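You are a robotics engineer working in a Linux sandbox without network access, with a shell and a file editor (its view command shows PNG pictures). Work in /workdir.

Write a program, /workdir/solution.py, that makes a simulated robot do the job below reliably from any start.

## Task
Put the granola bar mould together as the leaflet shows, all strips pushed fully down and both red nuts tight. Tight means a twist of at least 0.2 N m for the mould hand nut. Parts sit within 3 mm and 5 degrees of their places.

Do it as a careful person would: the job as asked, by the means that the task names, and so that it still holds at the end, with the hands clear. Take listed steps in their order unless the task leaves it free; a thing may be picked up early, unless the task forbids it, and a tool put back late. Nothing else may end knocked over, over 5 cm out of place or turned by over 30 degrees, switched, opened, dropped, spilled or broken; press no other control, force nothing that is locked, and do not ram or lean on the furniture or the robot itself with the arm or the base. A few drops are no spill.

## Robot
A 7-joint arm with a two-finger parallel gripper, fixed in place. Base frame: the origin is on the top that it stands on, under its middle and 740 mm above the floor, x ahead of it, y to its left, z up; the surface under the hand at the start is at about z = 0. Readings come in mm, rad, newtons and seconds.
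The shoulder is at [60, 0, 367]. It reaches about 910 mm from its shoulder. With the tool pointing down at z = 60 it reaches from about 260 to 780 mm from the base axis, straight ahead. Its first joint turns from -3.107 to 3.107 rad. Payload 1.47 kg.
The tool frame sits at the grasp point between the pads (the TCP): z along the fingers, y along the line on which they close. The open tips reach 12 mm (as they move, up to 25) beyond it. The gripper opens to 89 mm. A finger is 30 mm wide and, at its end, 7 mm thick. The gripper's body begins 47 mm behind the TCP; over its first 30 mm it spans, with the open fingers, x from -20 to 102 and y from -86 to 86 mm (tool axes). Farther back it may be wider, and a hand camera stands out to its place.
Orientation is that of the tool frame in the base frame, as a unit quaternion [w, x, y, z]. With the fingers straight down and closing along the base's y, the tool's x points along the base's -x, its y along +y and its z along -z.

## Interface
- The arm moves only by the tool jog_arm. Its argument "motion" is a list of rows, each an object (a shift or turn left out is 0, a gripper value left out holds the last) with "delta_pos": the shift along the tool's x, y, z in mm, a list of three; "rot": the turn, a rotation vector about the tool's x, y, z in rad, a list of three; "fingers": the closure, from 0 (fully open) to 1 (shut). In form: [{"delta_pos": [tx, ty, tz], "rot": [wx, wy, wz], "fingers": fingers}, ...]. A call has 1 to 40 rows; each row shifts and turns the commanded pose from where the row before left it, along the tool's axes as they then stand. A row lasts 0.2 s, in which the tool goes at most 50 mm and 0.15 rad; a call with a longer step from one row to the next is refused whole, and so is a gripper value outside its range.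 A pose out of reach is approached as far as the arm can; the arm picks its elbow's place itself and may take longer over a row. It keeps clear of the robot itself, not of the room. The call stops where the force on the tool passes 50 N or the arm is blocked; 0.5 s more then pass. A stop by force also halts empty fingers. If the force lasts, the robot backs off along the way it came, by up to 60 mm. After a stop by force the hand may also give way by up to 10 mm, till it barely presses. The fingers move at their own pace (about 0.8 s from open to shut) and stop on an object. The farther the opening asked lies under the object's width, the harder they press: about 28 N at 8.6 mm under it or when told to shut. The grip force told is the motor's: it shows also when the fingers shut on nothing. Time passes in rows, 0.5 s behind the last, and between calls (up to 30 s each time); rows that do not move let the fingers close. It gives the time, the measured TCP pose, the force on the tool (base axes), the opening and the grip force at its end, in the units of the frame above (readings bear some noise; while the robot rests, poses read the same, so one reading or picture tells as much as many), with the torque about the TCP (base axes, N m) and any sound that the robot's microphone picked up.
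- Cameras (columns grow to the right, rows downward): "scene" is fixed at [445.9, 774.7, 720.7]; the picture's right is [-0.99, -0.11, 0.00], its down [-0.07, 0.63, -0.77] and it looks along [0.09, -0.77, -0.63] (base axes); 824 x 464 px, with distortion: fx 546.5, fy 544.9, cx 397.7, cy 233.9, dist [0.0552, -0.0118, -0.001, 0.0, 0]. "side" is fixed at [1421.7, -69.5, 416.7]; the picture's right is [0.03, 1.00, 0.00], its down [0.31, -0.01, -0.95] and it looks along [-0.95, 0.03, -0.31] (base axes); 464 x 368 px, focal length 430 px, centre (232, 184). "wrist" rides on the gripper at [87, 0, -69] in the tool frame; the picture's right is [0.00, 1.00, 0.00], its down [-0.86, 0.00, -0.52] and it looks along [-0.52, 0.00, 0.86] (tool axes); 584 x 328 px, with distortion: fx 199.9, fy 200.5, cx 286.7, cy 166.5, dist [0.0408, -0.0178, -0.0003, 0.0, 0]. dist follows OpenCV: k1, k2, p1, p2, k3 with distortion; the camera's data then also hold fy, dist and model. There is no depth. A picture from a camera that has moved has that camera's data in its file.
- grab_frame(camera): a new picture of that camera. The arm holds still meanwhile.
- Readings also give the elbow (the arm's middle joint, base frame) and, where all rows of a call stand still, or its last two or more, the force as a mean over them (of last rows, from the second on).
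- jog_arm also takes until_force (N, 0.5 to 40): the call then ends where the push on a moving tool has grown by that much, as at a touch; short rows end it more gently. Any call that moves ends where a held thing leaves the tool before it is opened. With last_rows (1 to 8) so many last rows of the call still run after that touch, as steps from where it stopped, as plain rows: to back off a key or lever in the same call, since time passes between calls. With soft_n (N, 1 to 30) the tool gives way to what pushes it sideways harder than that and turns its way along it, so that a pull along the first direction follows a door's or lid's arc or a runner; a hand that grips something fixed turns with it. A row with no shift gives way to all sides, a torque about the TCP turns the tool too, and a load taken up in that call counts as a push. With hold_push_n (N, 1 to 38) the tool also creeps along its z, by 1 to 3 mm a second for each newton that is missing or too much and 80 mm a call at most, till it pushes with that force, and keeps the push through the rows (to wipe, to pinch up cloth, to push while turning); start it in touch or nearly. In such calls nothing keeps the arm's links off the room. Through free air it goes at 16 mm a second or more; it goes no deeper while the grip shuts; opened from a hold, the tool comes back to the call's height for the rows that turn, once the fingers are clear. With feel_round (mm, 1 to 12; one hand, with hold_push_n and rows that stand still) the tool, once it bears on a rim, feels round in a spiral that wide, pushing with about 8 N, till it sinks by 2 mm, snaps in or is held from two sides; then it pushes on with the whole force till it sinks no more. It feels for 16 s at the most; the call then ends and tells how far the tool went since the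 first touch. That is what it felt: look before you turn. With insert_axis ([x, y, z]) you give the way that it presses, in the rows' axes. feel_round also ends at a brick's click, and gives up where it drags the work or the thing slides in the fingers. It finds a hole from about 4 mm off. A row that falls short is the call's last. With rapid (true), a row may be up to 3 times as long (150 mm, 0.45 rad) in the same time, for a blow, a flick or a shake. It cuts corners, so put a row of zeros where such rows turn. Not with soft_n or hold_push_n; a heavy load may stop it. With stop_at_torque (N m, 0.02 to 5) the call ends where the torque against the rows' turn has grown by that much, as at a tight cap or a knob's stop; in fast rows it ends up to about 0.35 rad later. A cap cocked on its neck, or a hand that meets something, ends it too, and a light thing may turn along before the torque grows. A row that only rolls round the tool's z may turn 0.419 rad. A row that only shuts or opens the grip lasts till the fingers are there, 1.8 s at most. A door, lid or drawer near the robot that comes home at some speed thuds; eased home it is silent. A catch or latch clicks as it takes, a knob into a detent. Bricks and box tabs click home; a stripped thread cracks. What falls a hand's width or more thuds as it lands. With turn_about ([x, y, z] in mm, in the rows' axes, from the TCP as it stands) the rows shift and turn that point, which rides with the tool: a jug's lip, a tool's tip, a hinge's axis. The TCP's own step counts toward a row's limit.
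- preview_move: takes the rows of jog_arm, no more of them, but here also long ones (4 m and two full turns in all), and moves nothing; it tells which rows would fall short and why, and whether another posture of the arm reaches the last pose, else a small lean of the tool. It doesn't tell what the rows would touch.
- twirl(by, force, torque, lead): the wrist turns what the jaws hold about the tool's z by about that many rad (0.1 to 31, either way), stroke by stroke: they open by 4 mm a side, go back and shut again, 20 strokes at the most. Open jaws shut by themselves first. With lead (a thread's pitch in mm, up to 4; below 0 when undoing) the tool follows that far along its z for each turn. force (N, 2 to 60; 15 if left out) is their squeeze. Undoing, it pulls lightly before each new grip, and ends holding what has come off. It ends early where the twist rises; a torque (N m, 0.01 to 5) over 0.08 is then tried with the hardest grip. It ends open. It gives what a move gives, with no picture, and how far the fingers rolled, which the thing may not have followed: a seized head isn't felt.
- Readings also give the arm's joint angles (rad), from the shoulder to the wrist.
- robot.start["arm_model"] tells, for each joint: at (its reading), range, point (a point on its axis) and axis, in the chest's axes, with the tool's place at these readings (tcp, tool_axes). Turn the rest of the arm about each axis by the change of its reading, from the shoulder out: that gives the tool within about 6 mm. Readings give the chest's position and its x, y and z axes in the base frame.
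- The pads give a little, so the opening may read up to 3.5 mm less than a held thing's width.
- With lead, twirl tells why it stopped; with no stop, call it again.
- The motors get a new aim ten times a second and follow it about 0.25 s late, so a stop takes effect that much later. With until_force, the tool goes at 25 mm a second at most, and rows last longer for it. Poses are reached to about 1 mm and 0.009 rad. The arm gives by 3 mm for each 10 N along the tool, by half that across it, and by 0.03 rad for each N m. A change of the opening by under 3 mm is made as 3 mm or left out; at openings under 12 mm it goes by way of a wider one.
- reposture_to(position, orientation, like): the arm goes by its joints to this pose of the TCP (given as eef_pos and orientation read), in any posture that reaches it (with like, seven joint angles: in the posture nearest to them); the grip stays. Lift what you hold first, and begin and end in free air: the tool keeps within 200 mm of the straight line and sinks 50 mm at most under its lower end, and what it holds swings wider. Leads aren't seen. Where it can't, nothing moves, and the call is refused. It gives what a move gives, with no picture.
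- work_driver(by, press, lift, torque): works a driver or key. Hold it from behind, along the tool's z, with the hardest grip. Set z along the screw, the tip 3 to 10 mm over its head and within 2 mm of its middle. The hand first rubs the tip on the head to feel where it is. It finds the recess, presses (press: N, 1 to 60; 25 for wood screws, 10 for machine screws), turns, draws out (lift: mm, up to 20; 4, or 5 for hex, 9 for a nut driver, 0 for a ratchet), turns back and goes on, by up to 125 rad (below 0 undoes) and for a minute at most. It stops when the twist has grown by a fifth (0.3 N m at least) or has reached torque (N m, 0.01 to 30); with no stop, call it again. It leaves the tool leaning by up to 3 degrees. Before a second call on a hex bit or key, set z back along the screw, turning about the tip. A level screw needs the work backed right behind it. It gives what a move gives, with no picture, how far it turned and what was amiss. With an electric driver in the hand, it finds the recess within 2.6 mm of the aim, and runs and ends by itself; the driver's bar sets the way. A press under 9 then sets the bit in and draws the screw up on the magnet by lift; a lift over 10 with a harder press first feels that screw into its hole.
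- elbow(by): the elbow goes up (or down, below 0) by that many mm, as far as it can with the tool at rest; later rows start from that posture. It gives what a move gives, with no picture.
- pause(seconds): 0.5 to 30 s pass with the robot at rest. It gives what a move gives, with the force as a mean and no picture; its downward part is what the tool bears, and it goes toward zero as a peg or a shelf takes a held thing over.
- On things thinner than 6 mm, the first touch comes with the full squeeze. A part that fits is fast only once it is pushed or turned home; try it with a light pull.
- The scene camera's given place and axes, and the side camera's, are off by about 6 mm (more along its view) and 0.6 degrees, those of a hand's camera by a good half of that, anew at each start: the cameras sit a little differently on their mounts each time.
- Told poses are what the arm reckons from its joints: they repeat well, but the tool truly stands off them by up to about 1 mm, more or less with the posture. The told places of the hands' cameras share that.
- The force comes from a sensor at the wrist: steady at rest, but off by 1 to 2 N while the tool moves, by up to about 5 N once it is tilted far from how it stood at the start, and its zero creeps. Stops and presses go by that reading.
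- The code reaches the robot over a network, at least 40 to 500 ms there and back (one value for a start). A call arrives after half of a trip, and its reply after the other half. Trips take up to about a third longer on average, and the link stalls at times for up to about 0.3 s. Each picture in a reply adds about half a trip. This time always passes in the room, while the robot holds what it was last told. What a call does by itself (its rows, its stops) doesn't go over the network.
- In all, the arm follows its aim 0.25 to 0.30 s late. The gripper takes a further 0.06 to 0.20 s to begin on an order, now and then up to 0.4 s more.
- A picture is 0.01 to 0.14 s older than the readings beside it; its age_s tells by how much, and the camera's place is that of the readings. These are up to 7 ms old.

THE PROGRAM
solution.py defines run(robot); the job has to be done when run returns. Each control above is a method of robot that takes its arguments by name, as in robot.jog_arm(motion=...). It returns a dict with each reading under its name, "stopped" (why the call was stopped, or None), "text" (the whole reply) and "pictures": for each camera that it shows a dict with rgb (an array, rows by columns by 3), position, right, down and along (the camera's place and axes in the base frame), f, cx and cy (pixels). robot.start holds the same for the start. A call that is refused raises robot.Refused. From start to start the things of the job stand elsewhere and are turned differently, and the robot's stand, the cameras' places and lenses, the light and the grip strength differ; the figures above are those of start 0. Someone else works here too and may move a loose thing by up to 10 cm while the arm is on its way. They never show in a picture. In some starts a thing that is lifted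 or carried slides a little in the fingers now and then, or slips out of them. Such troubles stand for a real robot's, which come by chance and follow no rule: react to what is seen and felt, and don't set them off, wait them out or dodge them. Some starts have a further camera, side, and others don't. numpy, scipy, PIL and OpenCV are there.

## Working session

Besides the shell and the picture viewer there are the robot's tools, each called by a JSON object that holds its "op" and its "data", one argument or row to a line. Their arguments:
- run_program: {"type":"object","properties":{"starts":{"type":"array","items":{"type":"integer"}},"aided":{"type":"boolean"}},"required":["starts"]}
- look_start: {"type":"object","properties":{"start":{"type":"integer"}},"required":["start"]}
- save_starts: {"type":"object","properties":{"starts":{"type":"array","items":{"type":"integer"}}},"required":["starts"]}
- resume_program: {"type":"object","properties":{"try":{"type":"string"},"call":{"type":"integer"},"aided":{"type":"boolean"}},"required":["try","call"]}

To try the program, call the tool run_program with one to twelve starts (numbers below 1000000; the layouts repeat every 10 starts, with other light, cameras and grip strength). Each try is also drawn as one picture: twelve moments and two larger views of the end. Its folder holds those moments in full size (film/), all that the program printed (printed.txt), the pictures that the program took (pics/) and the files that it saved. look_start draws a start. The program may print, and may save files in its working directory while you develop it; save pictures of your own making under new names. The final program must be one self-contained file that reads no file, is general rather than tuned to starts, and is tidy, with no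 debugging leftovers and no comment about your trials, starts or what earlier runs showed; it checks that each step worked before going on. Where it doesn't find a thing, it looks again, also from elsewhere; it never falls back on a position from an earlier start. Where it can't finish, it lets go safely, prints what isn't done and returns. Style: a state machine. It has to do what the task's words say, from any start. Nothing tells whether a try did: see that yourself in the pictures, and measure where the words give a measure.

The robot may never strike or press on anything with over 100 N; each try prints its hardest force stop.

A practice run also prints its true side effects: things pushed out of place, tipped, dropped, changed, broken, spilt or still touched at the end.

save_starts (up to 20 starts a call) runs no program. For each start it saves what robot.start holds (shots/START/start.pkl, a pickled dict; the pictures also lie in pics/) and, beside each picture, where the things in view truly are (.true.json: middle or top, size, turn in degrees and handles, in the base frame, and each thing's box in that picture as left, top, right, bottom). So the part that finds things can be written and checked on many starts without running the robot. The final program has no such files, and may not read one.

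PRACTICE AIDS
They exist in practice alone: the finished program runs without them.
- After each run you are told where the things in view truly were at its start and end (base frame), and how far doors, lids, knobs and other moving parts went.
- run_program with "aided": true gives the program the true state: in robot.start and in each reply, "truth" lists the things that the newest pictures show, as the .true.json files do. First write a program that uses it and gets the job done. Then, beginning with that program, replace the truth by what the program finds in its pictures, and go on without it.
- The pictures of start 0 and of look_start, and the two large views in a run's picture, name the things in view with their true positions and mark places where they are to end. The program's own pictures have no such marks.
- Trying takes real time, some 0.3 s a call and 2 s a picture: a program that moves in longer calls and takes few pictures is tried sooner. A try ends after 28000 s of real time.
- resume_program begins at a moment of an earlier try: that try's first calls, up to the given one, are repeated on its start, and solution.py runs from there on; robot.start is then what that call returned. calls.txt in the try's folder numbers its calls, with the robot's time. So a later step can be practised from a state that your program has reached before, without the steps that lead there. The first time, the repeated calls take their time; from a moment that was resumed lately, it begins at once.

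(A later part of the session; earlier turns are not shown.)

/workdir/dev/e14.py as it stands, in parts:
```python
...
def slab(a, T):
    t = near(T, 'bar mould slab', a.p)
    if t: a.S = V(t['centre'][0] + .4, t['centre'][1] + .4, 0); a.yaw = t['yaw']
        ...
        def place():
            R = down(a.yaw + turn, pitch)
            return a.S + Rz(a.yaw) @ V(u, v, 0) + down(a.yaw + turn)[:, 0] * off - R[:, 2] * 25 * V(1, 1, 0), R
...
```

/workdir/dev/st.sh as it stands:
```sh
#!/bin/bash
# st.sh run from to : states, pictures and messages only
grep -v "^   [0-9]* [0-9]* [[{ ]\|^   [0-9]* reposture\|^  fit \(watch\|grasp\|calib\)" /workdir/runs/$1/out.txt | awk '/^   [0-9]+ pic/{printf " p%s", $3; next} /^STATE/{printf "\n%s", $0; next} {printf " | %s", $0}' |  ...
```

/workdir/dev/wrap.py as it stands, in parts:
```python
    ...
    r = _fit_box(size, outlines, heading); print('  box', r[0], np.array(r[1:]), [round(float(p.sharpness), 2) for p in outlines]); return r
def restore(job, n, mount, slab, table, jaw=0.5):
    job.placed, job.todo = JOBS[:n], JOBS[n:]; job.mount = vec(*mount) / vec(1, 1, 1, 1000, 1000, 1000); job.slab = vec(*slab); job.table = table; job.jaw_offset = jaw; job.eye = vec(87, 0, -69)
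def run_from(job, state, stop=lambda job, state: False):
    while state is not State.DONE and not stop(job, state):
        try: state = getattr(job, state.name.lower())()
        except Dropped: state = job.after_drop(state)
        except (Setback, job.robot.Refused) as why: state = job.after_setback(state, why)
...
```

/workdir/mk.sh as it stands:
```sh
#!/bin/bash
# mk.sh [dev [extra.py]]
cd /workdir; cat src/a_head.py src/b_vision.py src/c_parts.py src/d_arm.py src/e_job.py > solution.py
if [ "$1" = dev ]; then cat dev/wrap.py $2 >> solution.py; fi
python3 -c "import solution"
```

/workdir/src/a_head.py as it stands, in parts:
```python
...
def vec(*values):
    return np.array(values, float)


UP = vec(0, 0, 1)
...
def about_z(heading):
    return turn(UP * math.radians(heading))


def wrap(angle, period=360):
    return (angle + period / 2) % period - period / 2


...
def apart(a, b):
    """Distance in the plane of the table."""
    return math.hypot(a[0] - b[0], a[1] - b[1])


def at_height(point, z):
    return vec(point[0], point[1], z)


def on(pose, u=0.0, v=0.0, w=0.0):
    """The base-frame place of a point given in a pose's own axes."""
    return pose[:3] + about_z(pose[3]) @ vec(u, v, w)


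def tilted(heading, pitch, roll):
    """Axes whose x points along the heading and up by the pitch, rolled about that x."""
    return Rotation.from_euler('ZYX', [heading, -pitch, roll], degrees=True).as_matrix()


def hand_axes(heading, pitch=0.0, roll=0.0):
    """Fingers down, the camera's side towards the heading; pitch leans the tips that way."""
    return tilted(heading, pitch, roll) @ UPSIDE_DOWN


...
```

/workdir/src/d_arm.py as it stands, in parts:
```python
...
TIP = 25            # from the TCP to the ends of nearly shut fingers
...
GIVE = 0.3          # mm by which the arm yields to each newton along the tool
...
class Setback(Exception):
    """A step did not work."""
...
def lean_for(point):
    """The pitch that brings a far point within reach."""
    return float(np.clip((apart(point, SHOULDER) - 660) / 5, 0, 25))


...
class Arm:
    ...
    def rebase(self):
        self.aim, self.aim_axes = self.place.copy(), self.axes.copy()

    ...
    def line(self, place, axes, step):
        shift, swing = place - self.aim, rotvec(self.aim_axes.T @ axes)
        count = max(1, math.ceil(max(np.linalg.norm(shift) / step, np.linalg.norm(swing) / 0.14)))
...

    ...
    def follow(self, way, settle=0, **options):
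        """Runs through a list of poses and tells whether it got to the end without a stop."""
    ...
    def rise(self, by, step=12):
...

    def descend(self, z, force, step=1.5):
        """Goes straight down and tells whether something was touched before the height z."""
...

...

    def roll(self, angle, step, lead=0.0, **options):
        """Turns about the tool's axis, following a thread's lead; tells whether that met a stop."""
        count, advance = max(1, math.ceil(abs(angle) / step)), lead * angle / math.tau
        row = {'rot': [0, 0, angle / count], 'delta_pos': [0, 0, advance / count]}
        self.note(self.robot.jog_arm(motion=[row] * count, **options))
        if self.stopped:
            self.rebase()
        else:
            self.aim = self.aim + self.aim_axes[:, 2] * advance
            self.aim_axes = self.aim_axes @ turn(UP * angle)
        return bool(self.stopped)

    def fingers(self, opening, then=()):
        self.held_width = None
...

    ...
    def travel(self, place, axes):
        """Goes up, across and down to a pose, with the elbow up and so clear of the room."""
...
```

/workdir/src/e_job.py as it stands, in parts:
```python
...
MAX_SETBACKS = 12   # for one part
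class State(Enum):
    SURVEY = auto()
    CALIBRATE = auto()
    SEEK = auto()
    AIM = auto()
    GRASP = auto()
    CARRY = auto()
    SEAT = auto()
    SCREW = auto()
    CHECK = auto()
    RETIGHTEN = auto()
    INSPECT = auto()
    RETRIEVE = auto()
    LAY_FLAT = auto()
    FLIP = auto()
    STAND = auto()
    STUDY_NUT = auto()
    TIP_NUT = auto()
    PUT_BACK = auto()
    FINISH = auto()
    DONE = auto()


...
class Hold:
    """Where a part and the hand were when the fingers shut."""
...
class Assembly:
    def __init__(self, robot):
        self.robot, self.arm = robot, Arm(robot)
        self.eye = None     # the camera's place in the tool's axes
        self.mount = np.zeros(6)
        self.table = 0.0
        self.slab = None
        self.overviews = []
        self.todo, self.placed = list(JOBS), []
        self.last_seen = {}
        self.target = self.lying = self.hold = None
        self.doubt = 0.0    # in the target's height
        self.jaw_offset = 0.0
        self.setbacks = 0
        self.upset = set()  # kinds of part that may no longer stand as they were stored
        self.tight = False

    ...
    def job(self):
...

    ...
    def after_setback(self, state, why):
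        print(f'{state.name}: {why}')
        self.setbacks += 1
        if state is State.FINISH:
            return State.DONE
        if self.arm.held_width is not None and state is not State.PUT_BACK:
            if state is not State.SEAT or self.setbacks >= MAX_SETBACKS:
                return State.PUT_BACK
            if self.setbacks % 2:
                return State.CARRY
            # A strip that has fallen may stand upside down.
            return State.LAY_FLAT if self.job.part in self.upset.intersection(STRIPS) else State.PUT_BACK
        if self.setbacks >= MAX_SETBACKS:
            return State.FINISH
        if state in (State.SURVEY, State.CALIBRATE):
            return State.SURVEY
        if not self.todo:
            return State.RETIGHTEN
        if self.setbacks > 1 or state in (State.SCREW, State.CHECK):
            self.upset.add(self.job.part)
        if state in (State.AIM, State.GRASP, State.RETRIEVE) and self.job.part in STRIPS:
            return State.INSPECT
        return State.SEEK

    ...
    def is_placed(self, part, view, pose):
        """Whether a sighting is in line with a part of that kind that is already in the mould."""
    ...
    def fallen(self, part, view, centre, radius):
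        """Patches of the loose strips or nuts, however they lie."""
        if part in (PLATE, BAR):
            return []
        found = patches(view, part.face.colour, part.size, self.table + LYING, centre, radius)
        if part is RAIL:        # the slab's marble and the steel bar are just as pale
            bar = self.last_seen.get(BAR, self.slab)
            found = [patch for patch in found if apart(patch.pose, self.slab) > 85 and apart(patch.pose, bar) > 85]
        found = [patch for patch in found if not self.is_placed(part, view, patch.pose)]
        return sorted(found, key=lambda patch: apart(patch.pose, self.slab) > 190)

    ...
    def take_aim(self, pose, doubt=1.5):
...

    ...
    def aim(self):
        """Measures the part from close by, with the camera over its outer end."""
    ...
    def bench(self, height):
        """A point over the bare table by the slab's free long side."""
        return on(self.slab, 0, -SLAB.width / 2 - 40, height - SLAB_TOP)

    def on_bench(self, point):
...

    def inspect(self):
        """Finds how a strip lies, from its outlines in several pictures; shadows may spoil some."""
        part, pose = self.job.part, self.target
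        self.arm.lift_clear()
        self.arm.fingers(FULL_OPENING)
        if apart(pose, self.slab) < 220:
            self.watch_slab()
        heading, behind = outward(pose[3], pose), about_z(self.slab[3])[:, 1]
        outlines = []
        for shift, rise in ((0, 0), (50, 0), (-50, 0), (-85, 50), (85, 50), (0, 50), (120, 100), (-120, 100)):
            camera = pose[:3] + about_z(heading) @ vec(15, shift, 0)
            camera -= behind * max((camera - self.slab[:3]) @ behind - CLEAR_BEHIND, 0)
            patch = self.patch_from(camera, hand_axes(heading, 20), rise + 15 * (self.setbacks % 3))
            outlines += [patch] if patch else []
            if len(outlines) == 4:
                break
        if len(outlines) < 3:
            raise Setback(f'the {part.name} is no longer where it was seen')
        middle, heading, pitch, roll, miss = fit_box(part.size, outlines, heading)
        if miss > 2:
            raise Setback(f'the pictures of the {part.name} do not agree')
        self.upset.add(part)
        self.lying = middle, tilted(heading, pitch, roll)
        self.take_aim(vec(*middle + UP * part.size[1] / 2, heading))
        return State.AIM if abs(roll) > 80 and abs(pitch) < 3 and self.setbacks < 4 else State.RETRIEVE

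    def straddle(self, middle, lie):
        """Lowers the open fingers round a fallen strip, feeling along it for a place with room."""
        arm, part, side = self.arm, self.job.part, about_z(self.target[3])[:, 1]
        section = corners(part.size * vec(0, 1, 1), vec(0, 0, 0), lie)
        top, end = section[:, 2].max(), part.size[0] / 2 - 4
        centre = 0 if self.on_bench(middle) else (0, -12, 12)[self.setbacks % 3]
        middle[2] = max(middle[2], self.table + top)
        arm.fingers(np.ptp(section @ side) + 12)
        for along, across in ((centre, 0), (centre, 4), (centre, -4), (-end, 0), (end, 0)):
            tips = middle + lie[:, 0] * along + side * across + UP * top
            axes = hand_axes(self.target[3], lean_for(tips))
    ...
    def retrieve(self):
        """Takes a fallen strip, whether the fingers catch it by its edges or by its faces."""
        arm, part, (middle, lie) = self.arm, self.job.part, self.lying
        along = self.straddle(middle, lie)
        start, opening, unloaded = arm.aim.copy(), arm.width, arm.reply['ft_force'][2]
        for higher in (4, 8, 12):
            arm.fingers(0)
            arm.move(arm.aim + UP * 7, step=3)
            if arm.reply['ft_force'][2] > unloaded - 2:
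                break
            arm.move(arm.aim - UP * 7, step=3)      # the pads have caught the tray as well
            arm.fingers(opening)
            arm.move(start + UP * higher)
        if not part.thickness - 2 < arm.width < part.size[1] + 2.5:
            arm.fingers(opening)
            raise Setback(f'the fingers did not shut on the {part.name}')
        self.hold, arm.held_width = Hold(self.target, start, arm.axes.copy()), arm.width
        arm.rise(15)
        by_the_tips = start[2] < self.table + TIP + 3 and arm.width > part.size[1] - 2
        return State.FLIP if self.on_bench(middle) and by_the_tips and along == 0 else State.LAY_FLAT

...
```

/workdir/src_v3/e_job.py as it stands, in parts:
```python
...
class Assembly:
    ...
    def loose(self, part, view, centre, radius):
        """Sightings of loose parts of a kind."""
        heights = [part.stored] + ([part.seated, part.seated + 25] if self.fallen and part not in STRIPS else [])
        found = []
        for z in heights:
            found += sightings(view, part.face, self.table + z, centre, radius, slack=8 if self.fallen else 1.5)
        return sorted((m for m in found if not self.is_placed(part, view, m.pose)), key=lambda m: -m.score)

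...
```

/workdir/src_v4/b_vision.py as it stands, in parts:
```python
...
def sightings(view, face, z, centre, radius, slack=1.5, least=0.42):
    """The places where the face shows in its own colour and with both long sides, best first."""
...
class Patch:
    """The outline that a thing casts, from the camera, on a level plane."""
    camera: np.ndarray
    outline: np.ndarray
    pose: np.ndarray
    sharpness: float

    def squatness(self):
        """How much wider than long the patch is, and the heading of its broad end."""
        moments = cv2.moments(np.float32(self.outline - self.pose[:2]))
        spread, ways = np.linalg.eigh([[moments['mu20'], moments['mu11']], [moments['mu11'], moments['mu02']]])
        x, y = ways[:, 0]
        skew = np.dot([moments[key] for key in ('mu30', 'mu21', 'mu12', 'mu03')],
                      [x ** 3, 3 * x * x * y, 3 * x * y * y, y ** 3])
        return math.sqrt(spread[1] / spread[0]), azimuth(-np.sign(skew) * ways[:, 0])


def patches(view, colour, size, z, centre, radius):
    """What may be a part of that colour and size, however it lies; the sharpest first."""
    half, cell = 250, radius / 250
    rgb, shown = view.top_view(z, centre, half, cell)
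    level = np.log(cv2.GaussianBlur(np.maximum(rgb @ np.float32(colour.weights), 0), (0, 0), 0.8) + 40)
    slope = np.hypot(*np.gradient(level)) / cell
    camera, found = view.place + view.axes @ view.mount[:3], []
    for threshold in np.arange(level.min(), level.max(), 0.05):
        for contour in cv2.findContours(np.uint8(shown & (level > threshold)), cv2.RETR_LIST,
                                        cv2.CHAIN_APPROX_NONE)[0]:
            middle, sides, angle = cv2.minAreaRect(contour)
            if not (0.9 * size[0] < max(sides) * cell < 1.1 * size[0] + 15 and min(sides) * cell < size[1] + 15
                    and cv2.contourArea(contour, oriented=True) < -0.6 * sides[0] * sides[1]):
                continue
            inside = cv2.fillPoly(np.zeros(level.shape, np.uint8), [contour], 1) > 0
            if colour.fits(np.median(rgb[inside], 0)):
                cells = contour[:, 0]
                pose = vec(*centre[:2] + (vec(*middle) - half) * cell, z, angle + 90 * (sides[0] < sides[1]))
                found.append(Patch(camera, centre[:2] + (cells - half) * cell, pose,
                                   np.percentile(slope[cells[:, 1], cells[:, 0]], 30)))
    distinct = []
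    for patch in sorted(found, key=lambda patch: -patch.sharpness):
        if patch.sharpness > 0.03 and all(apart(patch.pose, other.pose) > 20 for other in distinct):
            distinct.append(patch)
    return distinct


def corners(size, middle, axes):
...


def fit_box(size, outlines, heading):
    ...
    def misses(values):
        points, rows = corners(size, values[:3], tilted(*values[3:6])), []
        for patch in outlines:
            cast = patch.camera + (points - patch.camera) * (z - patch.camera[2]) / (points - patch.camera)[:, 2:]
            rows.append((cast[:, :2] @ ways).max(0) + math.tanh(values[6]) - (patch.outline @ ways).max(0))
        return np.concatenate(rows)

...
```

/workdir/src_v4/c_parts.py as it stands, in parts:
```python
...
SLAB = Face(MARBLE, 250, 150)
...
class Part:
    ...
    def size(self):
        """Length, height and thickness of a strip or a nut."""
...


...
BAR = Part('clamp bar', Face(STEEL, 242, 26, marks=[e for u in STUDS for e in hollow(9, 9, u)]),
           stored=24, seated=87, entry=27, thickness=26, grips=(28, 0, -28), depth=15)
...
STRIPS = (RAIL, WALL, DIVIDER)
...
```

View /workdir/v/a.png

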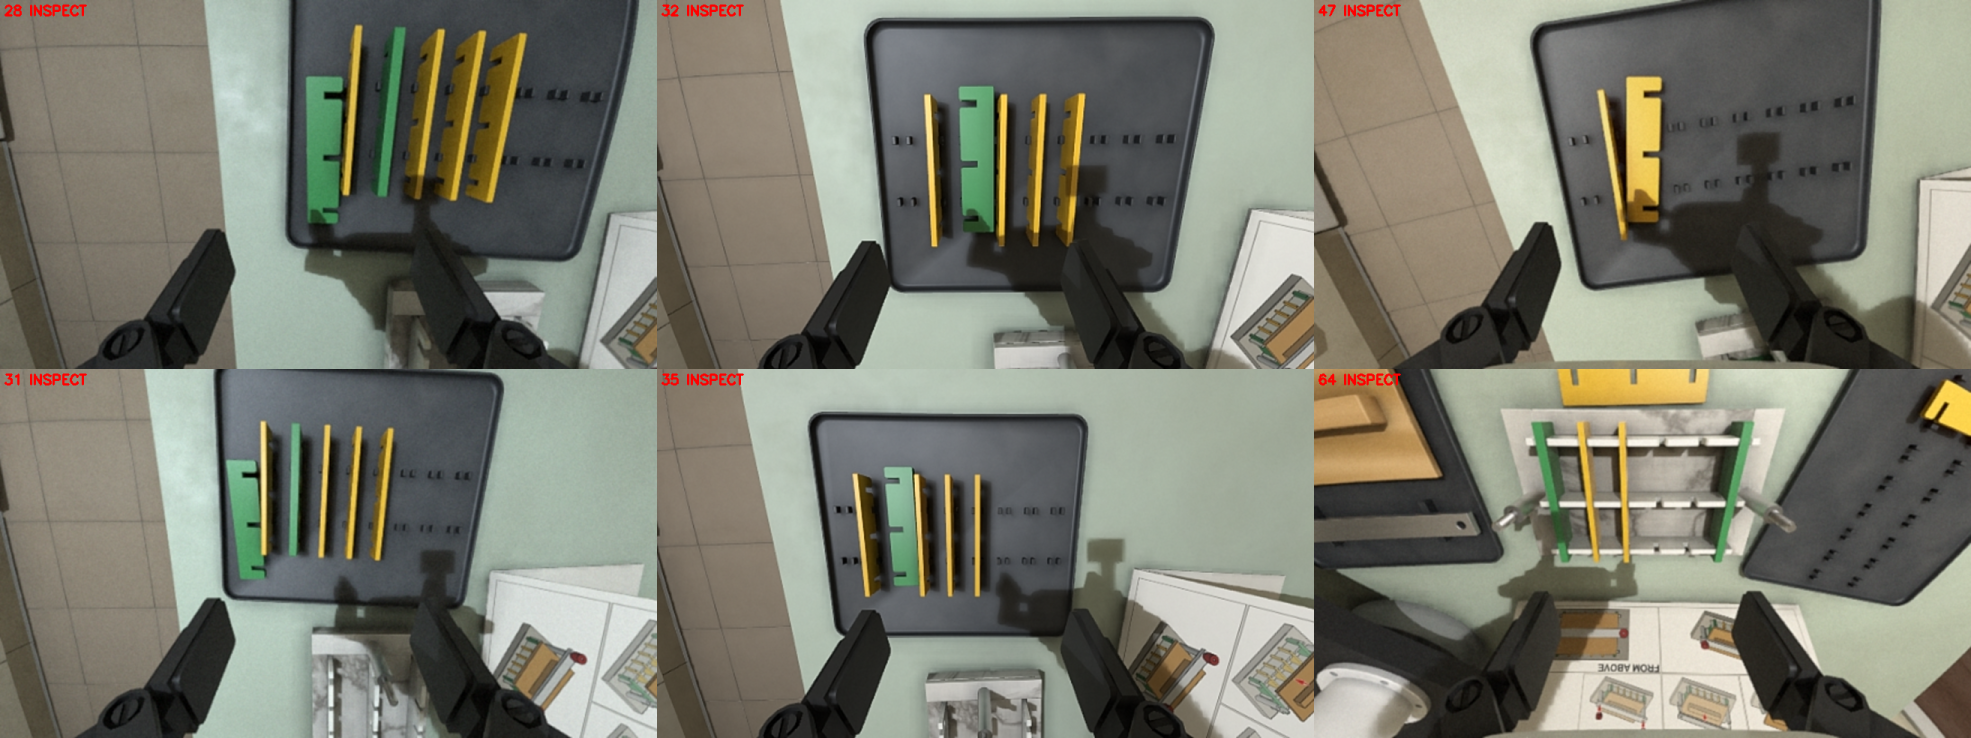

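```bash
cd /workdir; cp -r src src_v5; python3 - <<'EOF'
import re
def sub(path, a, b, n=1):
    s=open(path).read(); assert s.count(a)>=1, (path,a); s=s.replace(a,b) if n==0 else s.replace(a,b,n); open(path,'w').write(s)
A,B,E='src/a_head.py','src/b_vision.py','src/e_job.py'
sub(A,'''def tilted(heading''','''def footprint(pose, length, width):
    return (float(pose[0]), float(pose[1])), (float(length), float(width)), float(pose[3])


def overlap(a, b):
    """Whether two footprints meet."""
    return cv2.rotatedRectangleIntersection(a, b)[0] != cv2.INTERSECT_NONE


def tilted(heading''')
sub(B,'''    camera: np.ndarray
    outline''','''    view: View
    outline''')
sub(B,'''    camera, found = view.place + view.axes @ view.mount[:3], []
''','''    found = []
''')
sub(B,'Patch(camera, centre','Patch(view, centre')
sub(B,'''            cast = patch.camera + (points - patch.camera) * (z - patch.camera[2]) / (points - patch.camera)[:, 2:]
''','''            camera = patch.view.place + patch.view.axes @ patch.view.mount[:3]
            cast = camera + (points - camera) * (z - camera[2]) / (points - camera)[:, 2:]
''')
sub(E,'''    RETRIEVE = auto()
''','''    SLIDE = auto()
    RETRIEVE = auto()
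''')
sub(E,'''        self.doubt = 0.0    # in the target's height
''','''        self.neighbours = []    # footprints of what stands round a fallen strip
        self.misses = 0     # grips in a row that did not catch it
        self.doubt = 0.0    # in the target's height
''')
sub(E,'''        if state in (State.AIM, State.GRASP, State.RETRIEVE) and''','''        if state in (State.AIM, State.GRASP, State.SLIDE, State.RETRIEVE) and''')
sub(E,'''        return State.AIM if abs(roll) > 80 and abs(pitch) < 3 and self.setbacks < 4 else State.RETRIEVE

    def straddle(self, middle, lie):
        """Lowers the open fingers round a fallen strip, feeling along it for a place with room."""
        arm, part, side = self.arm, self.job.part, about_z(self.target[3])[:, 1]
        section = corners(part.size * vec(0, 1, 1), vec(0, 0, 0), lie)
        top, end = section[:, 2].max(), part.size[0] / 2 - 4
        centre = 0 if self.on_bench(middle) else (0, -12, 12)[self.setbacks % 3]
        middle[2] = max(middle[2], self.table + top)
        arm.fingers(np.ptp(section @ side) + 12)
        for along, across in ((centre, 0), (centre, 4), (centre, -4), (-end, 0), (end, 0)):
''','''        if abs(roll) > 80 and abs(pitch) < 3 and self.setbacks < 4:
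            return State.AIM
        self.neighbours = self.standing_round(outlines[0].view, middle)
        return State.RETRIEVE if self.roomy_places() else State.SLIDE

    def standing_round(self, view, middle):
        """Footprints of the strips and the slab that rise beside a fallen strip."""
        if middle[2] > self.slab[2] + 5:
            return []
        found = [footprint(match.pose, kind.face.length, kind.thickness) for kind in STRIPS
                 for match in sightings(view, kind.face, self.table + kind.stored, middle, 110)
                 if kind is not self.job.part or abs((match.pose[:3] - middle) @ self.lying[1][:, 1]) > 99
                 or not overlap(footprint(match.pose, 20, 5), footprint(self.target, 200, kind.size[1] - 8))]
        return found + [footprint(self.slab, SLAB.length, SLAB.width)] * (middle[2] < self.slab[2])

    def roomy_places(self):
        """Places along the fallen strip with room for the fingers, in the order to try them."""
        (length, width, _), pose = self.job.part.size, self.target
        places = [along for along in np.roll((0, 8 - length / 2, 12, length / 2 - 8, -12), -self.misses)
                  if not any(overlap(footprint([*on(pose, along), pose[3]], 32, width + 40), other)
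                             for other in self.neighbours)]
        return sorted(places, key=abs) if self.on_bench(pose) else places

    def slide(self):
        """Draws the strip under the fingertips out from between others, or away from the slab."""
        arm, (middle, lie), pose = self.arm, self.lying, self.target
        ahead, aside, _ = about_z(pose[3]).T
        hand = footprint(pose, 32, self.job.part.size[1] + 40)
        place, (_, width), _ = min((other for other in self.neighbours if overlap(hand, other)),
                                   key=lambda other: abs((at_height(other[0], 0) - middle) @ aside))
        away = aside * np.sign((middle - at_height(place, 0)) @ aside)
        shift = away * 35 if width == SLAB.width else -ahead * 45
        tips = middle + away * 5 + ahead * 15
        axes = hand_axes(pose[3], lean_for(tips))
        level = tips + UP * 15 * abs(axes[2, 0]) - axes[:, 2] * TIP
        arm.fingers(0)
        arm.travel(level + UP * 45, axes)
        if not arm.descend(level[2] - 8, force=3):
            raise Setback(f'the {self.job.part.name} is no longer where it was seen')
        arm.follow(arm.line(arm.aim + shift, arm.aim_axes, 3), hold_push_n=5)
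        arm.rebase()
        arm.rise(30)
        self.take_aim(vec(*middle + shift, pose[3]))
        self.setbacks += 1
        return State.INSPECT if self.setbacks < MAX_SETBACKS else State.FINISH

    def straddle(self, middle, lie):
        """Lowers the open fingers round a fallen strip, feeling along it for a place with room."""
        arm, part, side = self.arm, self.job.part, about_z(self.target[3])[:, 1]
        section = corners(part.size * vec(0, 1, 1), vec(0, 0, 0), lie)
        top, (first, *others) = section[:, 2].max(), self.roomy_places()
        middle[2] = max(middle[2], self.table + top)
        arm.fingers(np.ptp(section @ side) + 12)
        self.misses += 1
        for along, across in [(first, 0), (first, 4), (first, -4)] + [(other, 0) for other in others]:
''')
sub(E,'''                 if kind is not self.job.part or abs((match.pose[:3] - middle) @ self.lying[1][:, 1]) > 99
                 or not overlap(footprint(match.pose, 20, 5), footprint(self.target, 200, kind.size[1] - 8))]
''','''                 if kind is not self.job.part or abs((match.pose[:3] - middle) @ aside) > kind.size[1] / 2]
''')
sub(E,'''            return []
        found = [footprint(''','''            return []
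        aside = about_z(self.target[3])[:, 1]
        found = [footprint(''')
sub(E,'''        self.hold, arm.held_width = Hold(self.target, start, arm.axes.copy()), arm.width
''','''        self.hold, arm.held_width, self.misses = Hold(self.target, start, arm.axes.copy()), arm.width, 0
''')
EOF
cat > dev/x6.py <<'EOF'
# resume with a fallen strip
CASES = {40: (3, (-0.65, 0.79, 6.83, 0.94, 3.27, 0.73), (462.51, -73.66, 20.8, 135.11), -1.2, (736, -146)),
         53: (4, (1.46, -5.59, 3.51, -5.11, 5.04, 5.1), (463.19, -74.39, 21.7, 135.0), -0.3, (731, -208)),
         51: (7, (-4.69, 2.23, 3.37, -10.63, 0.18, 0.49), (463.15, -74.25, 21.3, 135.02), -0.7, (524, 0))}
def dev_main(job):
    p = job.robot.start['eef_pos']
    N, MOUNT, SLABP, TABLE, hint = min(CASES.values(), key=lambda c: apart(c[4], p))
    restore(job, N, MOUNT, SLABP, TABLE); print('CASE', N)
    job.upset.add(job.job.part); job.last_seen[BAR] = vec(270, 40, 24, 0); job.last_seen[job.job.part] = vec(*hint, 0, 0); job.setbacks = 1
    job.hold = Hold(vec(*job.arm.place, 135), job.arm.place.copy(), job.arm.axes.copy())
    run_from(job, State.SEEK, lambda job, state: len(job.placed) > N)
EOF
python3 - <<'EOF'
s=open('/workdir/dev/wrap.py').read()
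s=s.replace("def restore(", """_sr = Assembly.standing_round
def _standing_round(self, view, middle):
    r = self.neighbours = _sr(self, view, middle); print('  nb', [np.round([*a, *b, c]).astype(int).tolist() for a, b, c in r], 'places', [int(x) for x in self.roomy_places()]); return r
Assembly.standing_round = _standing_round
def restore(""")
open('/workdir/dev/wrap.py','w').write(s)
EOF
./mk.sh dev dev/x6.py
```

```text
(no output)
```

{"op": "resume_program", "data": {
  "try": "037_start53",
  "call": 187
}}

```text
start 53: the program ran to its end; ended at 391 s after 19 calls; force stops 0; side effects: none; picture: runs/038_start53/film.png
truly, at the start (base frame, mm): end wall middle [797.0, -187.0, 19.0], turned 133.0 degrees; bar divider middle [774.0, -208.0, 19.0], turned 133.0 degrees; end wall middle [751.0, -229.0, 19.0], turned 133.0 degrees; bar divider middle [729.0, -250.0, 19.0], turned 133.0 degrees; bar divider middle [706.0, -271.0, 19.0], turned 133.0 degrees; bar divider middle [683.0, -293.0, 19.0], turned 133.0 degrees; long rail middle [660.0, -314.0, 22.0], turned 133.0 degrees; long rail middle [638.0, -335.0, 22.0], turned 133.0 degrees; long rail middle [615.0, -356.0, 22.0], turned 133.0 degrees; pressing plate middle [295.0, 159.0, 21.0], turned 134.0 degrees; clamp bar middle [205.0, 94.0, 20.0], turned 134.0 degrees; mould hand nut middle [396.0, 195.0, 14.0], turned 134.0 degrees; mould hand nut middle [334.0, 259.0, 14.0], turned 134.0 degrees; bar mould slab middle [463.0, -74.0, 53.0], turned 135.0 degrees; bar mould leaflet middle [306.0, -295.0, 133.0], turned 130.0 degrees; bar mould fittings tray middle [270.0, 156.0, 8.0], turned 134.0 degrees
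truly, at the end (base frame, mm): end wall middle [403.0, -14.0, 37.0], turned -135.0 degrees; bar divider middle [774.0, -208.0, 19.0], turned 133.0 degrees; end wall middle [751.0, -242.0, 17.0], turned 133.0 degrees; bar divider middle [729.0, -250.0, 19.0], turned 133.0 degrees; bar divider middle [706.0, -272.0, 19.0], turned 133.0 degrees; bar divider middle [683.0, -293.0, 19.0], turned 133.0 degrees; long rail middle [462.0, -74.0, 34.0], turned 135.0 degrees; long rail middle [499.0, -37.0, 34.0], turned 135.0 degrees; long rail middle [426.0, -110.0, 34.0], turned 135.0 degrees; pressing plate middle [295.0, 159.0, 21.0], turned 134.0 degrees; clamp bar middle [205.0, 94.0, 20.0], turned 134.0 degrees; mould hand nut middle [396.0, 195.0, 14.0], turned 134.0 degrees; mould hand nut middle [334.0, 259.0, 14.0], turned 134.0 degrees; bar mould parts tray middle [706.0, -272.0, 7.0], turned 133.0 degrees; bar mould slab middle [463.0, -74.0, 53.0], turned 135.0 degrees; bar mould leaflet middle [306.0, -295.0, 133.0], turned 130.0 degrees
CASE 4
Traceback (most recent call last):
TypeError: can't multiply sequence by non-int of type 'numpy.bool'
```

```bash
cd /workdir; grep -n "def standing_round" -A 12 src/e_job.py; tail -8 runs/038_start53/out.txt
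```

```text
512:    def standing_round(self, view, middle):
513-        """Footprints of the strips and the slab that rise beside a fallen strip."""
514-        if middle[2] > self.slab[2] + 5:
515-            return []
516-        aside = about_z(self.target[3])[:, 1]
517-        found = [footprint(match.pose, kind.face.length, kind.thickness) for kind in STRIPS
518-                 for match in sightings(view, kind.face, self.table + kind.stored, middle, 110)
519-                 if kind is not self.job.part or abs((match.pose[:3] - middle) @ aside) > kind.size[1] / 2]
520-        return found + [footprint(self.slab, SLAB.length, SLAB.width)] * (middle[2] < self.slab[2])
521-
522-    def roomy_places(self):
523-        """Places along the fallen strip with room for the fingers, in the order to try them."""
524-        (length, width, _), pose = self.job.part.size, self.target
                      ~~~~~~~~~~~~~~~~~~~^^^^^^^^^^^^^^^^^^^^^^^^^^
  File "solution.py", line 1394, in _standing_round
    r = self.neighbours = _sr(self, view, middle); print('  nb', [np.round([*a, *b, c]).astype(int).tolist() for a, b, c in r], 'places', [int(x) for x in self.roomy_places()]); return r
                          ~~~^^^^^^^^^^^^^^^^^^^^
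  File "solution.py", line 1145, in standing_round
    return found + [footprint(self.slab, SLAB.length, SLAB.width)] * (middle[2] < self.slab[2])
                   ~~~~~~~~~~~~~~~~~~~~~~~~~~~~~~~~~~~~~~~~~~~~~~~~^~~~~~~~~~~~~~~~~~~~~~~~~~~~
TypeError: can't multiply sequence by non-int of type 'numpy.bool'
```

```bash
cd /workdir; python3 - <<'EOF'
def sub(path, a, b):
    s=open(path).read(); assert s.count(a)==1, (path,a); open(path,'w').write(s.replace(a,b))
E='src/e_job.py'
sub(E,'''        if middle[2] > self.slab[2] + 5:
            return []
        aside = about_z(self.target[3])[:, 1]
        found = [footprint(match.pose, kind.face.length, kind.thickness) for kind in STRIPS
                 for match in sightings(view, kind.face, self.table + kind.stored, middle, 110)
                 if kind is not self.job.part or abs((match.pose[:3] - middle) @ aside) > kind.size[1] / 2]
        return found + [footprint(self.slab, SLAB.length, SLAB.width)] * (middle[2] < self.slab[2])
''','''        aside, slab = about_z(self.target[3])[:, 1], footprint(self.slab, SLAB.length, SLAB.width)
        if overlap(footprint(self.target, 1, 1), slab):
            return []
        return [slab] + [footprint(match.pose, kind.face.length, kind.thickness) for kind in STRIPS
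                         for match in sightings(view, kind.face, self.table + kind.stored, middle, 110)
                         if match.pose[2] > middle[2] + 4 and not self.is_placed(kind, view, match.pose)
                         and (kind is not self.job.part or abs((match.pose[:3] - middle) @ aside) > kind.size[1] / 2)]
''')
EOF
./mk.sh dev dev/x6.py
```

```text
(no output)
```

{"op": "resume_program", "data": {
  "try": "037_start53",
  "call": 187
}}

```text
start 53: the program ran to its end; ended at 641 s after 147 calls; force stops 0; side effects: none; picture: runs/039_start53/film.png
truly, at the start (base frame, mm): end wall middle [797.0, -187.0, 19.0], turned 133.0 degrees; bar divider middle [774.0, -208.0, 19.0], turned 133.0 degrees; end wall middle [751.0, -229.0, 19.0], turned 133.0 degrees; bar divider middle [729.0, -250.0, 19.0], turned 133.0 degrees; bar divider middle [706.0, -271.0, 19.0], turned 133.0 degrees; bar divider middle [683.0, -293.0, 19.0], turned 133.0 degrees; long rail middle [660.0, -314.0, 22.0], turned 133.0 degrees; long rail middle [638.0, -335.0, 22.0], turned 133.0 degrees; long rail middle [615.0, -356.0, 22.0], turned 133.0 degrees; pressing plate middle [295.0, 159.0, 21.0], turned 134.0 degrees; clamp bar middle [205.0, 94.0, 20.0], turned 134.0 degrees; mould hand nut middle [396.0, 195.0, 14.0], turned 134.0 degrees; mould hand nut middle [334.0, 259.0, 14.0], turned 134.0 degrees; bar mould slab middle [463.0, -74.0, 53.0], turned 135.0 degrees; bar mould leaflet middle [306.0, -295.0, 133.0], turned 130.0 degrees; bar mould fittings tray middle [270.0, 156.0, 8.0], turned 134.0 degrees
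truly, at the end (base frame, mm): end wall middle [404.0, -15.0, 37.0], turned -135.0 degrees; bar divider middle [766.0, -203.0, 19.0], turned 134.0 degrees; end wall middle [523.0, -135.0, 37.0], turned -135.0 degrees; bar divider middle [721.0, -245.0, 19.0], turned 134.0 degrees; bar divider middle [698.0, -267.0, 19.0], turned 134.0 degrees; bar divider middle [676.0, -288.0, 19.0], turned 134.0 degrees; long rail middle [463.0, -75.0, 34.0], turned 135.0 degrees; long rail middle [501.0, -38.0, 34.0], turned 135.0 degrees; long rail middle [426.0, -111.0, 34.0], turned 135.0 degrees; pressing plate middle [295.0, 159.0, 21.0], turned 134.0 degrees; clamp bar middle [205.0, 94.0, 20.0], turned 134.0 degrees; mould hand nut middle [396.0, 195.0, 14.0], turned 134.0 degrees; mould hand nut middle [334.0, 259.0, 14.0], turned 134.0 degrees; bar mould slab middle [463.0, -74.0, 53.0], turned 135.0 degrees; bar mould leaflet middle [306.0, -295.0, 133.0], turned 130.0 degrees; bar mould parts tray middle [698.0, -267.0, 7.0], turned 134.0 degrees
CASE 4
SLIDE: the arm fell short of its aim (out of reach)
```

```bash
cd /workdir; dev/st.sh 039_start53; awk '/^STATE SLIDE/{f=1} /^STATE (INSPECT|LAY)/{f=0} /^STATE RETRIEVE/{f=1} f' runs/039_start53/out.txt | cut -c1-200
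```

```text
1:  | CASE 4
2: SEEK end wall call 0 p0
3: INSPECT end wall call 4 [ 751.1 -243.34 13.7 133.36] p1 p2 p3 p4 | box [ 751.04 -242.74 19.15] [-47.11 1.17 -10.29 0.52] [0.27, 0.27, 0.24, 0.2] | nb [[463, -74, 250, 150, 135], [774, -209, 132, 5, 133], [728, 
4: SLIDE end wall call 19 | SLIDE: the arm fell short of its aim (out of reach)
5: INSPECT end wall call 25 [ 751.04 -242.74 34.15 -47.11] p5 p6 p7 p8 | box [ 723.45 -215.92 19.1 ] [-45.88 -0.63 10.45 0.91] [0.17, 0.14, 0.21, 0.14] | nb [[463, -74, 250, 150, 135], [769, -205, 132, 5, 133], [7
6: SLIDE end wall call 41 
7: INSPECT end wall call 47 [ 692.12 -183.62 19.1 -45.88] p9 p10 p11 p12 | box [ 694.87 -187.33 16.32] [-45.64 5.8 -10.9 0.39] [0.27, 0.26, 0.23, 0.17] | nb [[463, -74, 250, 150, 135], [721, -247, 132, 5, 134], [6
8: RETRIEVE end wall call 64 
9: LAY_FLAT end wall call 72 
10: INSPECT end wall call 79 [544.51 6.93 13.7 -45. ] p13 p14 p15 p16 p17 | box [543.25 4.58 5.19] [-38.81 1.75 -18.56 0.54] [0.09, 0.1, 0.08, 0.07] | nb [[463, -74, 250, 150, 135]] places [0, 12, 58]
11: RETRIEVE end wall call 96 
12: FLIP end wall call 103 p18 | dips [(0.2754882812500341), (75.41542968750001)]
13: STAND end wall call 111 
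14: AIM end wall call 121 [544.44 6.87 29.7 135.01] p19
15: GRASP end wall call 123 [543.59 7.6 28.51 135.14] p20
16: CARRY end wall call 130 p21
17: SEAT end wall call 133 
18: CHECK end wall call 141 | end wall is in place
STATE SLIDE end wall call 19 
   20 1  [660.3, -270.9, 185.0] F [-0.5, 0.4, -0.3] Tz 0.0 w 0.0 t 393.5 J [ -7  36 -18 100   3  28  24]  
   21 5  [760.0, -244.7, 180.2] F [-0.4, 0.3, -0.2] Tz -0.01 w 0.0 t 395.3 J [ -8  55 -16  66   5  45  29]  
   22 5  [759.1, -245.4, 92.4] F [-0.3, 0.4, -0.2] Tz -0.01 w 0.0 t 397.0 J [ -8  63 -15  65   5  37  30]  
   23 36 {'until_force': 3} [761.2, -245.7, 48.8] F [-0.6, 0.5, 0.3] Tz 0.0 w 0.0 t 404.4 J [ -9  70 -14  61   6  35  31] stopped in row 33: the force on the tool changed by as much as was asked; t 
   24 16 {'hold_push_n': 5} [734.2, -216.9, 47.5] F [1.8, -2.0, 5.7] Tz 0.01 w 0.0 t 408.4 J [ -5  62 -15  77   6  27  32]  
   25 3  [731.5, -214.5, 71.0] F [-0.5, 0.4, -0.2] Tz -0.01 w 0.0 t 409.9 J [ -4  58 -15  79   6  29  32]  
SLIDE: the arm fell short of its aim (out of reach)
STATE SLIDE end wall call 41 
   42 1  [660.5, -269.3, 199.9] F [-0.2, 0.2, -0.2] Tz 0.0 w 0.0 t 431.0 J [ -6  35 -19  99   3  29  25]  
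   43 5  [734.4, -219.5, 180.3] F [-0.1, 0.4, -0.1] Tz -0.01 w 0.0 t 432.8 J [ -8  51 -14  70   7  51  26]  
   44 5  [733.9, -220.2, 91.2] F [-0.2, 0.2, 0.0] Tz 0.01 w 0.0 t 434.5 J [ -9  59 -12  70   8  42  26]  
   45 36 {'until_force': 3} [733.9, -219.3, 47.7] F [-0.2, 0.8, 0.5] Tz -0.01 w 0.0 t 441.9 J [ -9  65 -12  68   8  39  27] stopped in row 33: the force on the tool changed by as much as was asked; t 
   46 15 {'hold_push_n': 5} [704.9, -189.2, 44.7] F [0.5, -0.6, 4.5] Tz 0.0 w 0.0 t 445.7 J [ -6  58 -12  82   8  32  28]  
   47 3  [703.7, -188.9, 70.4] F [-0.3, 0.3, -0.5] Tz 0.0 w 0.0 t 447.2 J [ -5  54 -13  84   8  34  28]  
STATE RETRIEVE end wall call 64 
   65 1  [601.3, -211.9, 169.9] F [-0.2, 0.3, -0.4] Tz 0.01 w 43.2 t 470.8 J [  2  26 -22 120  -1  18  30]  
   66 3  [654.4, -146.4, 170.2] F [-0.2, -0.2, -0.1] Tz 0.0 w 43.2 t 472.1 J [ -4  38 -12  91   9  53  26]  
   67 5  [654.8, -147.2, 81.7] F [0.0, 0.3, -0.2] Tz 0.01 w 43.2 t 473.9 J [ -5  47 -10  91  11  43  25]  
   68 38 {'until_force': 4} [655.1, -147.1, 35.1] F [-0.1, 0.3, 0.4] Tz 0.01 w 43.2 t 481.5 J [ -6  53 -10  89  12  39  25] stopped in row 34: the force on the tool changed by as much as was asked; t 
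   69 1  [655.0, -146.8, 36.2] F [0.0, 0.4, -0.1] Tz 0.0 w 43.2 t 482.5 J [ -6  53 -10  89  12  39  25]  
   70 1  [654.4, -147.0, 36.5] F [0.8, -0.3, -0.2] Tz -0.02 w 29.9 t 484.4 J [ -6  53 -10  89  12  39  25]  
   71 5  [654.9, -146.5, 44.6] F [0.0, 0.3, -0.1] Tz 0.0 w 29.9 t 486.9 J [ -6  52 -10  89  12  40  25]  
   72 2  [654.6, -147.0, 58.0] F [0.2, 0.3, -0.5] Tz 0.0 w 29.9 t 488.8 J [ -6  50 -10  90  12  41  25]  
STATE RETRIEVE end wall call 96 
   97 1  [454.7, -23.2, 224.5] F [-0.1, 0.2, -0.4] Tz -0.01 w 43.2 t 530.5 J [ 19 -12 -19 152 -37  30  76]  
   98 3  [543.3, 4.9, 224.8] F [0.1, 0.3, 0.1] Tz -0.01 w 43.2 t 531.9 J [ 22  11 -22 122   6  48  35]  
   99 6  [543.3, 4.5, 81.2] F [0.0, 0.4, -0.2] Tz 0.0 w 43.2 t 533.8 J [ 19  30 -18 125  19  28  26]  
   100 38 {'until_force': 4} [543.7, 5.1, 24.9] F [0.1, 0.4, 0.2] Tz 0.01 w 43.2 t 542.1 J [ 16  39 -13 122  23  21  23]  
   101 1  [543.7, 4.7, 25.4] F [-0.7, 0.1, 3.9] Tz 0.03 w 29.9 t 544.0 J [ 16  39 -13 122  23  21  23]  
   102 5  [543.2, 4.6, 31.8] F [-0.3, 0.4, -0.3] Tz -0.01 w 29.9 t 545.8 J [ 16  37 -14 123  22  22  23]  
   103 2  [542.7, 4.6, 46.6] F [0.2, 0.5, -0.2] Tz -0.01 w 29.9 t 546.9 J [ 17  35 -15 124  21  24  24]  
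STATE FLIP end wall call 103 
   104 pic 18
  dips [np.float64(0.2754882812500341), np.float64(75.41542968750001)]
   105 8  [542.9, 4.3, 274.2] F [0.0, 0.6, -0.3] Tz -0.01 w 29.9 t 549.6 J [ 25   6 -25 119   3  55  37]  
   106 11  [583.5, -194.5, 274.2] F [0.1, 0.5, -0.3] Tz -0.01 w 29.9 t 552.5 J [  0  21 -23 101   9  60 -53]  
   107 15  [583.3, -194.3, 274.3] F [0.4, -0.6, -1.3] Tz 0.0 w 29.9 t 556.3 J [ 46  58 -44 121 -96  80  85]  
   108 1  [583.1, -194.5, 274.1] F [0.2, -0.7, -1.2] Tz 0.02 w 29.9 t 557.3 J [ 46  58 -44 121 -96  80  85]  
   109 2  [583.1, -194.5, 273.9] F [0.0, -0.6, -0.9] Tz 0.03 w 7.6 t 559.0 J [ 46  58 -44 121 -96  80  85]  
   110 1  [583.1, -194.5, 273.9] F [0.0, -0.6, -0.7] Tz 0.04 w 7.6 t 560.0 J [ 46  58 -44 121 -96  80  85]  
   111 15  [583.4, -194.6, 274.3] F [-0.3, 0.2, -0.3] Tz 0.0 w 7.6 t 563.9 J [  2  21 -25 100  10  61 -54]  
STATE STAND end wall call 111 
   112 11  [543.5, 7.2, 178.9] F [0.1, 0.4, -0.1] Tz 0.0 w 7.6 t 566.9 J [ 31  17 -30 124  13  41  36]  
   113 5  [543.6, 6.9, 69.1] F [0.1, 0.4, -0.1] Tz 0.0 w 7.6 t 568.6 J [ 23  33 -21 124  25  28  28]  
   114 33 {'until_force': 4} [544.4, 7.1, 25.4] F [-0.1, 0.6, 0.6] Tz 0.01 w 7.6 t 575.7 J [ 20  39 -17 122  28  23  25] stopped in row 32: the force on the tool changed by as much as was asked; t 
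   115 1  [544.2, 7.1, 26.2] F [-0.2, 0.4, -0.1] Tz 0.01 w 7.6 t 576.7 J [ 20  39 -17 122  28  23  25]  
   116 1  [544.2, 7.2, 27.0] F [-0.2, 0.6, 0.0] Tz -0.01 w 15.8 t 577.8 J [ 20  39 -17 122  28  23  25]  
   117 1  [544.2, 7.2, 26.8] F [-0.1, 0.3, 0.2] Tz -0.01 w 7.9 t 579.1 J [ 20  39 -17 122  28  23  25]  
   118 1  [544.2, 7.2, 26.8] F [-0.1, 0.4, -0.1] Tz -0.01 w 22.3 t 580.3 J [ 20  39 -17 122  28  23  25]  
   119 10  [544.3, 6.9, 71.9] F [-0.2, 0.3, -0.2] Tz 0.01 w 22.3 t 583.1 J [ 23  32 -21 124  24  28  28]  
   120 4  [544.2, 7.2, 180.1] F [-0.1, 0.3, -0.1] Tz -0.01 w 22.3 t 584.7 J [ 30  17 -29 124  13  41  37]  
   121 1  [544.3, 7.3, 179.6] F [0.1, 0.4, 0.0] Tz -0.01 w 88.6 t 586.5 J [ 30  17 -29 124  13  41  37]  
STATE AIM end wall call 121 [544.44   6.87  29.7  135.01]
   122 3  [526.0, 26.0, 179.6] F [0.0, 0.4, 0.0] Tz 0.0 w 88.6 t 587.9 J [ 32  14 -29 128  11  40  41]  
   123 pic 19
STATE GRASP end wall call 123 [543.59   7.6   28.51 135.14]
   124 1  [526.0, 25.9, 179.3] F [-0.1, 0.3, -0.2] Tz 0.0 w 23.8 t 590.0 J [ 32  14 -29 128  11  40  40]  
   125 1  [526.0, 24.6, 179.4] F [0.0, 0.3, -0.1] Tz 0.0 w 23.8 t 591.0 J [ 32  14 -29 128  11  40  40]  
   126 5  [525.7, 24.9, 87.9] F [-0.2, 0.4, 0.2] Tz 0.0 w 23.8 t 592.7 J [ 26  27 -22 128  22  28  33]  
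   127 18 {'until_force': 7} [526.2, 24.8, 36.0] F [-0.2, 0.2, 0.2] Tz 0.01 w 23.8 t 597.0 J [ 22  36 -16 126  27  22  29]  
   128 1  [526.3, 24.8, 36.1] F [-0.1, 0.3, 0.5] Tz 0.01 w 7.9 t 598.4 J [ 22  36 -16 126  27  22  29]  
   129 pic 20
  fit grasp [543.35   7.49  28.8  134.91] [0.64 0.82 1.   0.  ] 
   130 2  [525.7, 25.4, 57.3] F [0.0, 0.3, -0.4] Tz 0.0 w 7.9 t 599.9 J [ 24  32 -19 127  25  24  30]  
STATE CARRY end wall call 130 
   131 5  [525.4, 24.8, 180.4] F [-0.1, 0.4, -0.1] Tz -0.01 w 7.9 t 601.8 J [ 31  14 -28 128  10  40  41]  
   132 14  [454.7, -83.0, 190.3] F [0.2, 0.1, -0.3] Tz 0.0 w 7.9 t 605.6 J [ 16   1 -27 142   1  38 -57]  
   133 pic 21
  fit watch_slab [463.13 -74.27  21.6  134.97] [1.   0.08 0.87 0.68] 
STATE SEAT end wall call 133 (array([463.14, -74.37,  21.7 , 134.99]), 'table -0.3 jaw 0.31')
   134 4  [500.7, -131.6, 179.7] F [-0.1, 0.2, -0.3] Tz 0.0 w 7.9 t 607.6 J [ 15  13 -32 130  11  39 -70]  
   135 16 {'until_force': 8} [500.4, -131.7, 109.5] F [-0.2, 0.3, -0.2] Tz 0.01 w 7.9 t 611.5 J [ 10  23 -25 130  20  30 -76]  
   136 19 {'until_force': 8} [501.4, -131.9, 87.8] F [-0.3, 0.3, 0.9] Tz -0.01 w 7.9 t 615.9 J [  8  27 -23 130  23  27 -78] stopped in row 18: the force on the tool changed by as much as was asked; t
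   137 1  [500.8, -131.7, 92.3] F [0.1, 0.3, -0.2] Tz -0.01 w 7.9 t 616.8 J [  8  26 -23 130  22  28 -78]  
   138 3  [503.7, -150.6, 91.6] F [-0.1, 0.3, -0.4] Tz 0.0 w 7.9 t 618.2 J [  6  27 -23 128  22  28 -80]  
   139 26 {'until_force': 5} [504.0, -151.1, 59.6] F [-0.6, 0.5, 0.6] Tz -0.01 w 7.9 t 623.8 J [  3  32 -19 127  25  24 -82] stopped in row 24: the force on the tool changed by as much as was asked; t
   140 20 {'hold_push_n': 10} [504.2, -151.5, 58.0] F [-2.5, 1.1, 12.1] Tz -0.02 w 7.9 t 628.5 J [  2  32 -18 129  27  19 -83]  
   141 1  [504.2, -151.3, 58.0] F [-0.1, 0.3, 0.1] Tz -0.01 w 22.0 t 630.1 J [  2  32 -18 129  27  19 -83]  
STATE CHECK end wall call 141 
   142 4  [501.6, -150.7, 99.0] F [-0.2, 0.6, -0.1] Tz 0.0 w 22.0 t 631.7 J [  5  25 -22 131  23  24 -80]  
   143 1  [501.6, -150.6, 99.4] F [0.2, 0.4, 0.0] Tz 0.01 w 22.0 t 632.7 J [  5  26 -23 128  21  30 -79]  
   144 3  [501.3, -150.4, 87.9] F [-0.2, 0.1, -0.1] Tz 0.0 w 22.0 t 634.1 J [  4  27 -22 128  22  28 -80]  
   145 1  [501.3, -150.4, 87.9] F [-0.2, 0.1, 0.1] Tz 0.0 w 0.0 t 635.5 J [  4  27 -22 128  22  28 -80]  
   146 24 {'until_force': 8} [502.7, -150.8, 76.5] F [-0.2, 0.1, 0.5] Tz -0.01 w 0.0 t 639.7 J [  3  29 -20 128  23  27 -81] stopped in row 17: the force on the tool changed by as much as was asked; t
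   147 1  [501.8, -150.0, 86.2] F [-0.2, 0.4, 0.0] Tz 0.0 w 0.0 t 640.6 J [  4  28 -21 128  22  28 -80]  
end wall is in place
```

```bash
cd /workdir; python3 - <<'EOF'
def sub(path, a, b):
    s=open(path).read(); assert s.count(a)==1, (path,a); open(path,'w').write(s.replace(a,b))
E,D='src/e_job.py','src/d_arm.py'
sub(D,'''    def roll(self''','''    def drag(self, shift, force):
        """Presses down while it goes along the table."""
        self.follow(self.line(self.aim + shift, self.aim_axes, step=3), settle=2, hold_push_n=force)
        self.rebase()
        self.aim[2] -= GIVE * self.reply['ft_force'][2]

    def roll(self''')
sub(E,'''        arm.follow(arm.line(arm.aim + shift, arm.aim_axes, 3), hold_push_n=5)
        arm.rebase()
        arm.rise(30)
''','''        arm.drag(shift, force=5)
        arm.rise(30, step=6)
''')
sub(E,'else -ahead * 45','else -ahead * 55')
sub(E,'-SLAB.width / 2 - 40,','-SLAB.width / 2 - 46,')
EOF
./mk.sh dev dev/x6.py
```

```text
(no output)
```

{"op": "resume_program", "data": {
  "try": "037_start40",
  "call": 158
}}

```text
start 40: the program ran to its end; ended at 557 s after 157 calls; force stops 0; side effects: none; picture: runs/040_start40/film.png
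truly, at the start (base frame, mm): end wall middle [779.0, -174.0, 19.0], turned 132.0 degrees; bar divider middle [756.0, -195.0, 19.0], turned 132.0 degrees; end wall middle [733.0, -216.0, 19.0], turned 132.0 degrees; bar divider middle [710.0, -236.0, 19.0], turned 132.0 degrees; bar divider middle [687.0, -257.0, 19.0], turned 132.0 degrees; bar divider middle [664.0, -278.0, 19.0], turned 132.0 degrees; long rail middle [641.0, -299.0, 22.0], turned 132.0 degrees; long rail middle [618.0, -319.0, 22.0], turned 132.0 degrees; long rail middle [595.0, -340.0, 22.0], turned 132.0 degrees; pressing plate middle [307.0, 192.0, 21.0], turned 140.0 degrees; clamp bar middle [225.0, 117.0, 20.0], turned 140.0 degrees; mould hand nut middle [404.0, 239.0, 14.0], turned 140.0 degrees; mould hand nut middle [335.0, 296.0, 14.0], turned 140.0 degrees; bar mould fittings tray middle [283.0, 186.0, 8.0], turned 140.0 degrees
truly, at the end (base frame, mm): end wall middle [403.0, -15.0, 37.0], turned -135.0 degrees; bar divider middle [760.0, -195.0, 19.0], turned 132.0 degrees; end wall middle [734.0, -214.0, 19.0], turned 132.0 degrees; bar divider middle [711.0, -234.0, 19.0], turned 132.0 degrees; bar divider middle [688.0, -255.0, 19.0], turned 132.0 degrees; bar divider middle [665.0, -275.0, 19.0], turned 132.0 degrees; long rail middle [499.0, -37.0, 34.0], turned 135.0 degrees; long rail middle [426.0, -111.0, 34.0], turned 135.0 degrees; long rail middle [463.0, -74.0, 34.0], turned 135.0 degrees; pressing plate middle [307.0, 192.0, 21.0], turned 140.0 degrees; clamp bar middle [225.0, 117.0, 20.0], turned 140.0 degrees; mould hand nut middle [404.0, 239.0, 14.0], turned 140.0 degrees; mould hand nut middle [335.0, 296.0, 14.0], turned 140.0 degrees; bar mould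 slab middle [463.0, -74.0, 53.0], turned 135.0 degrees; bar mould leaflet middle [283.0, -246.0, 133.0], turned 137.0 degrees; bar mould fittings tray middle [283.0, 186.0, 8.0], turned 140.0 degrees
CASE 3
end wall: slipped out of the fingers in LAY_FLAT
end wall: slipped out of the fingers in LAY_FLAT
```

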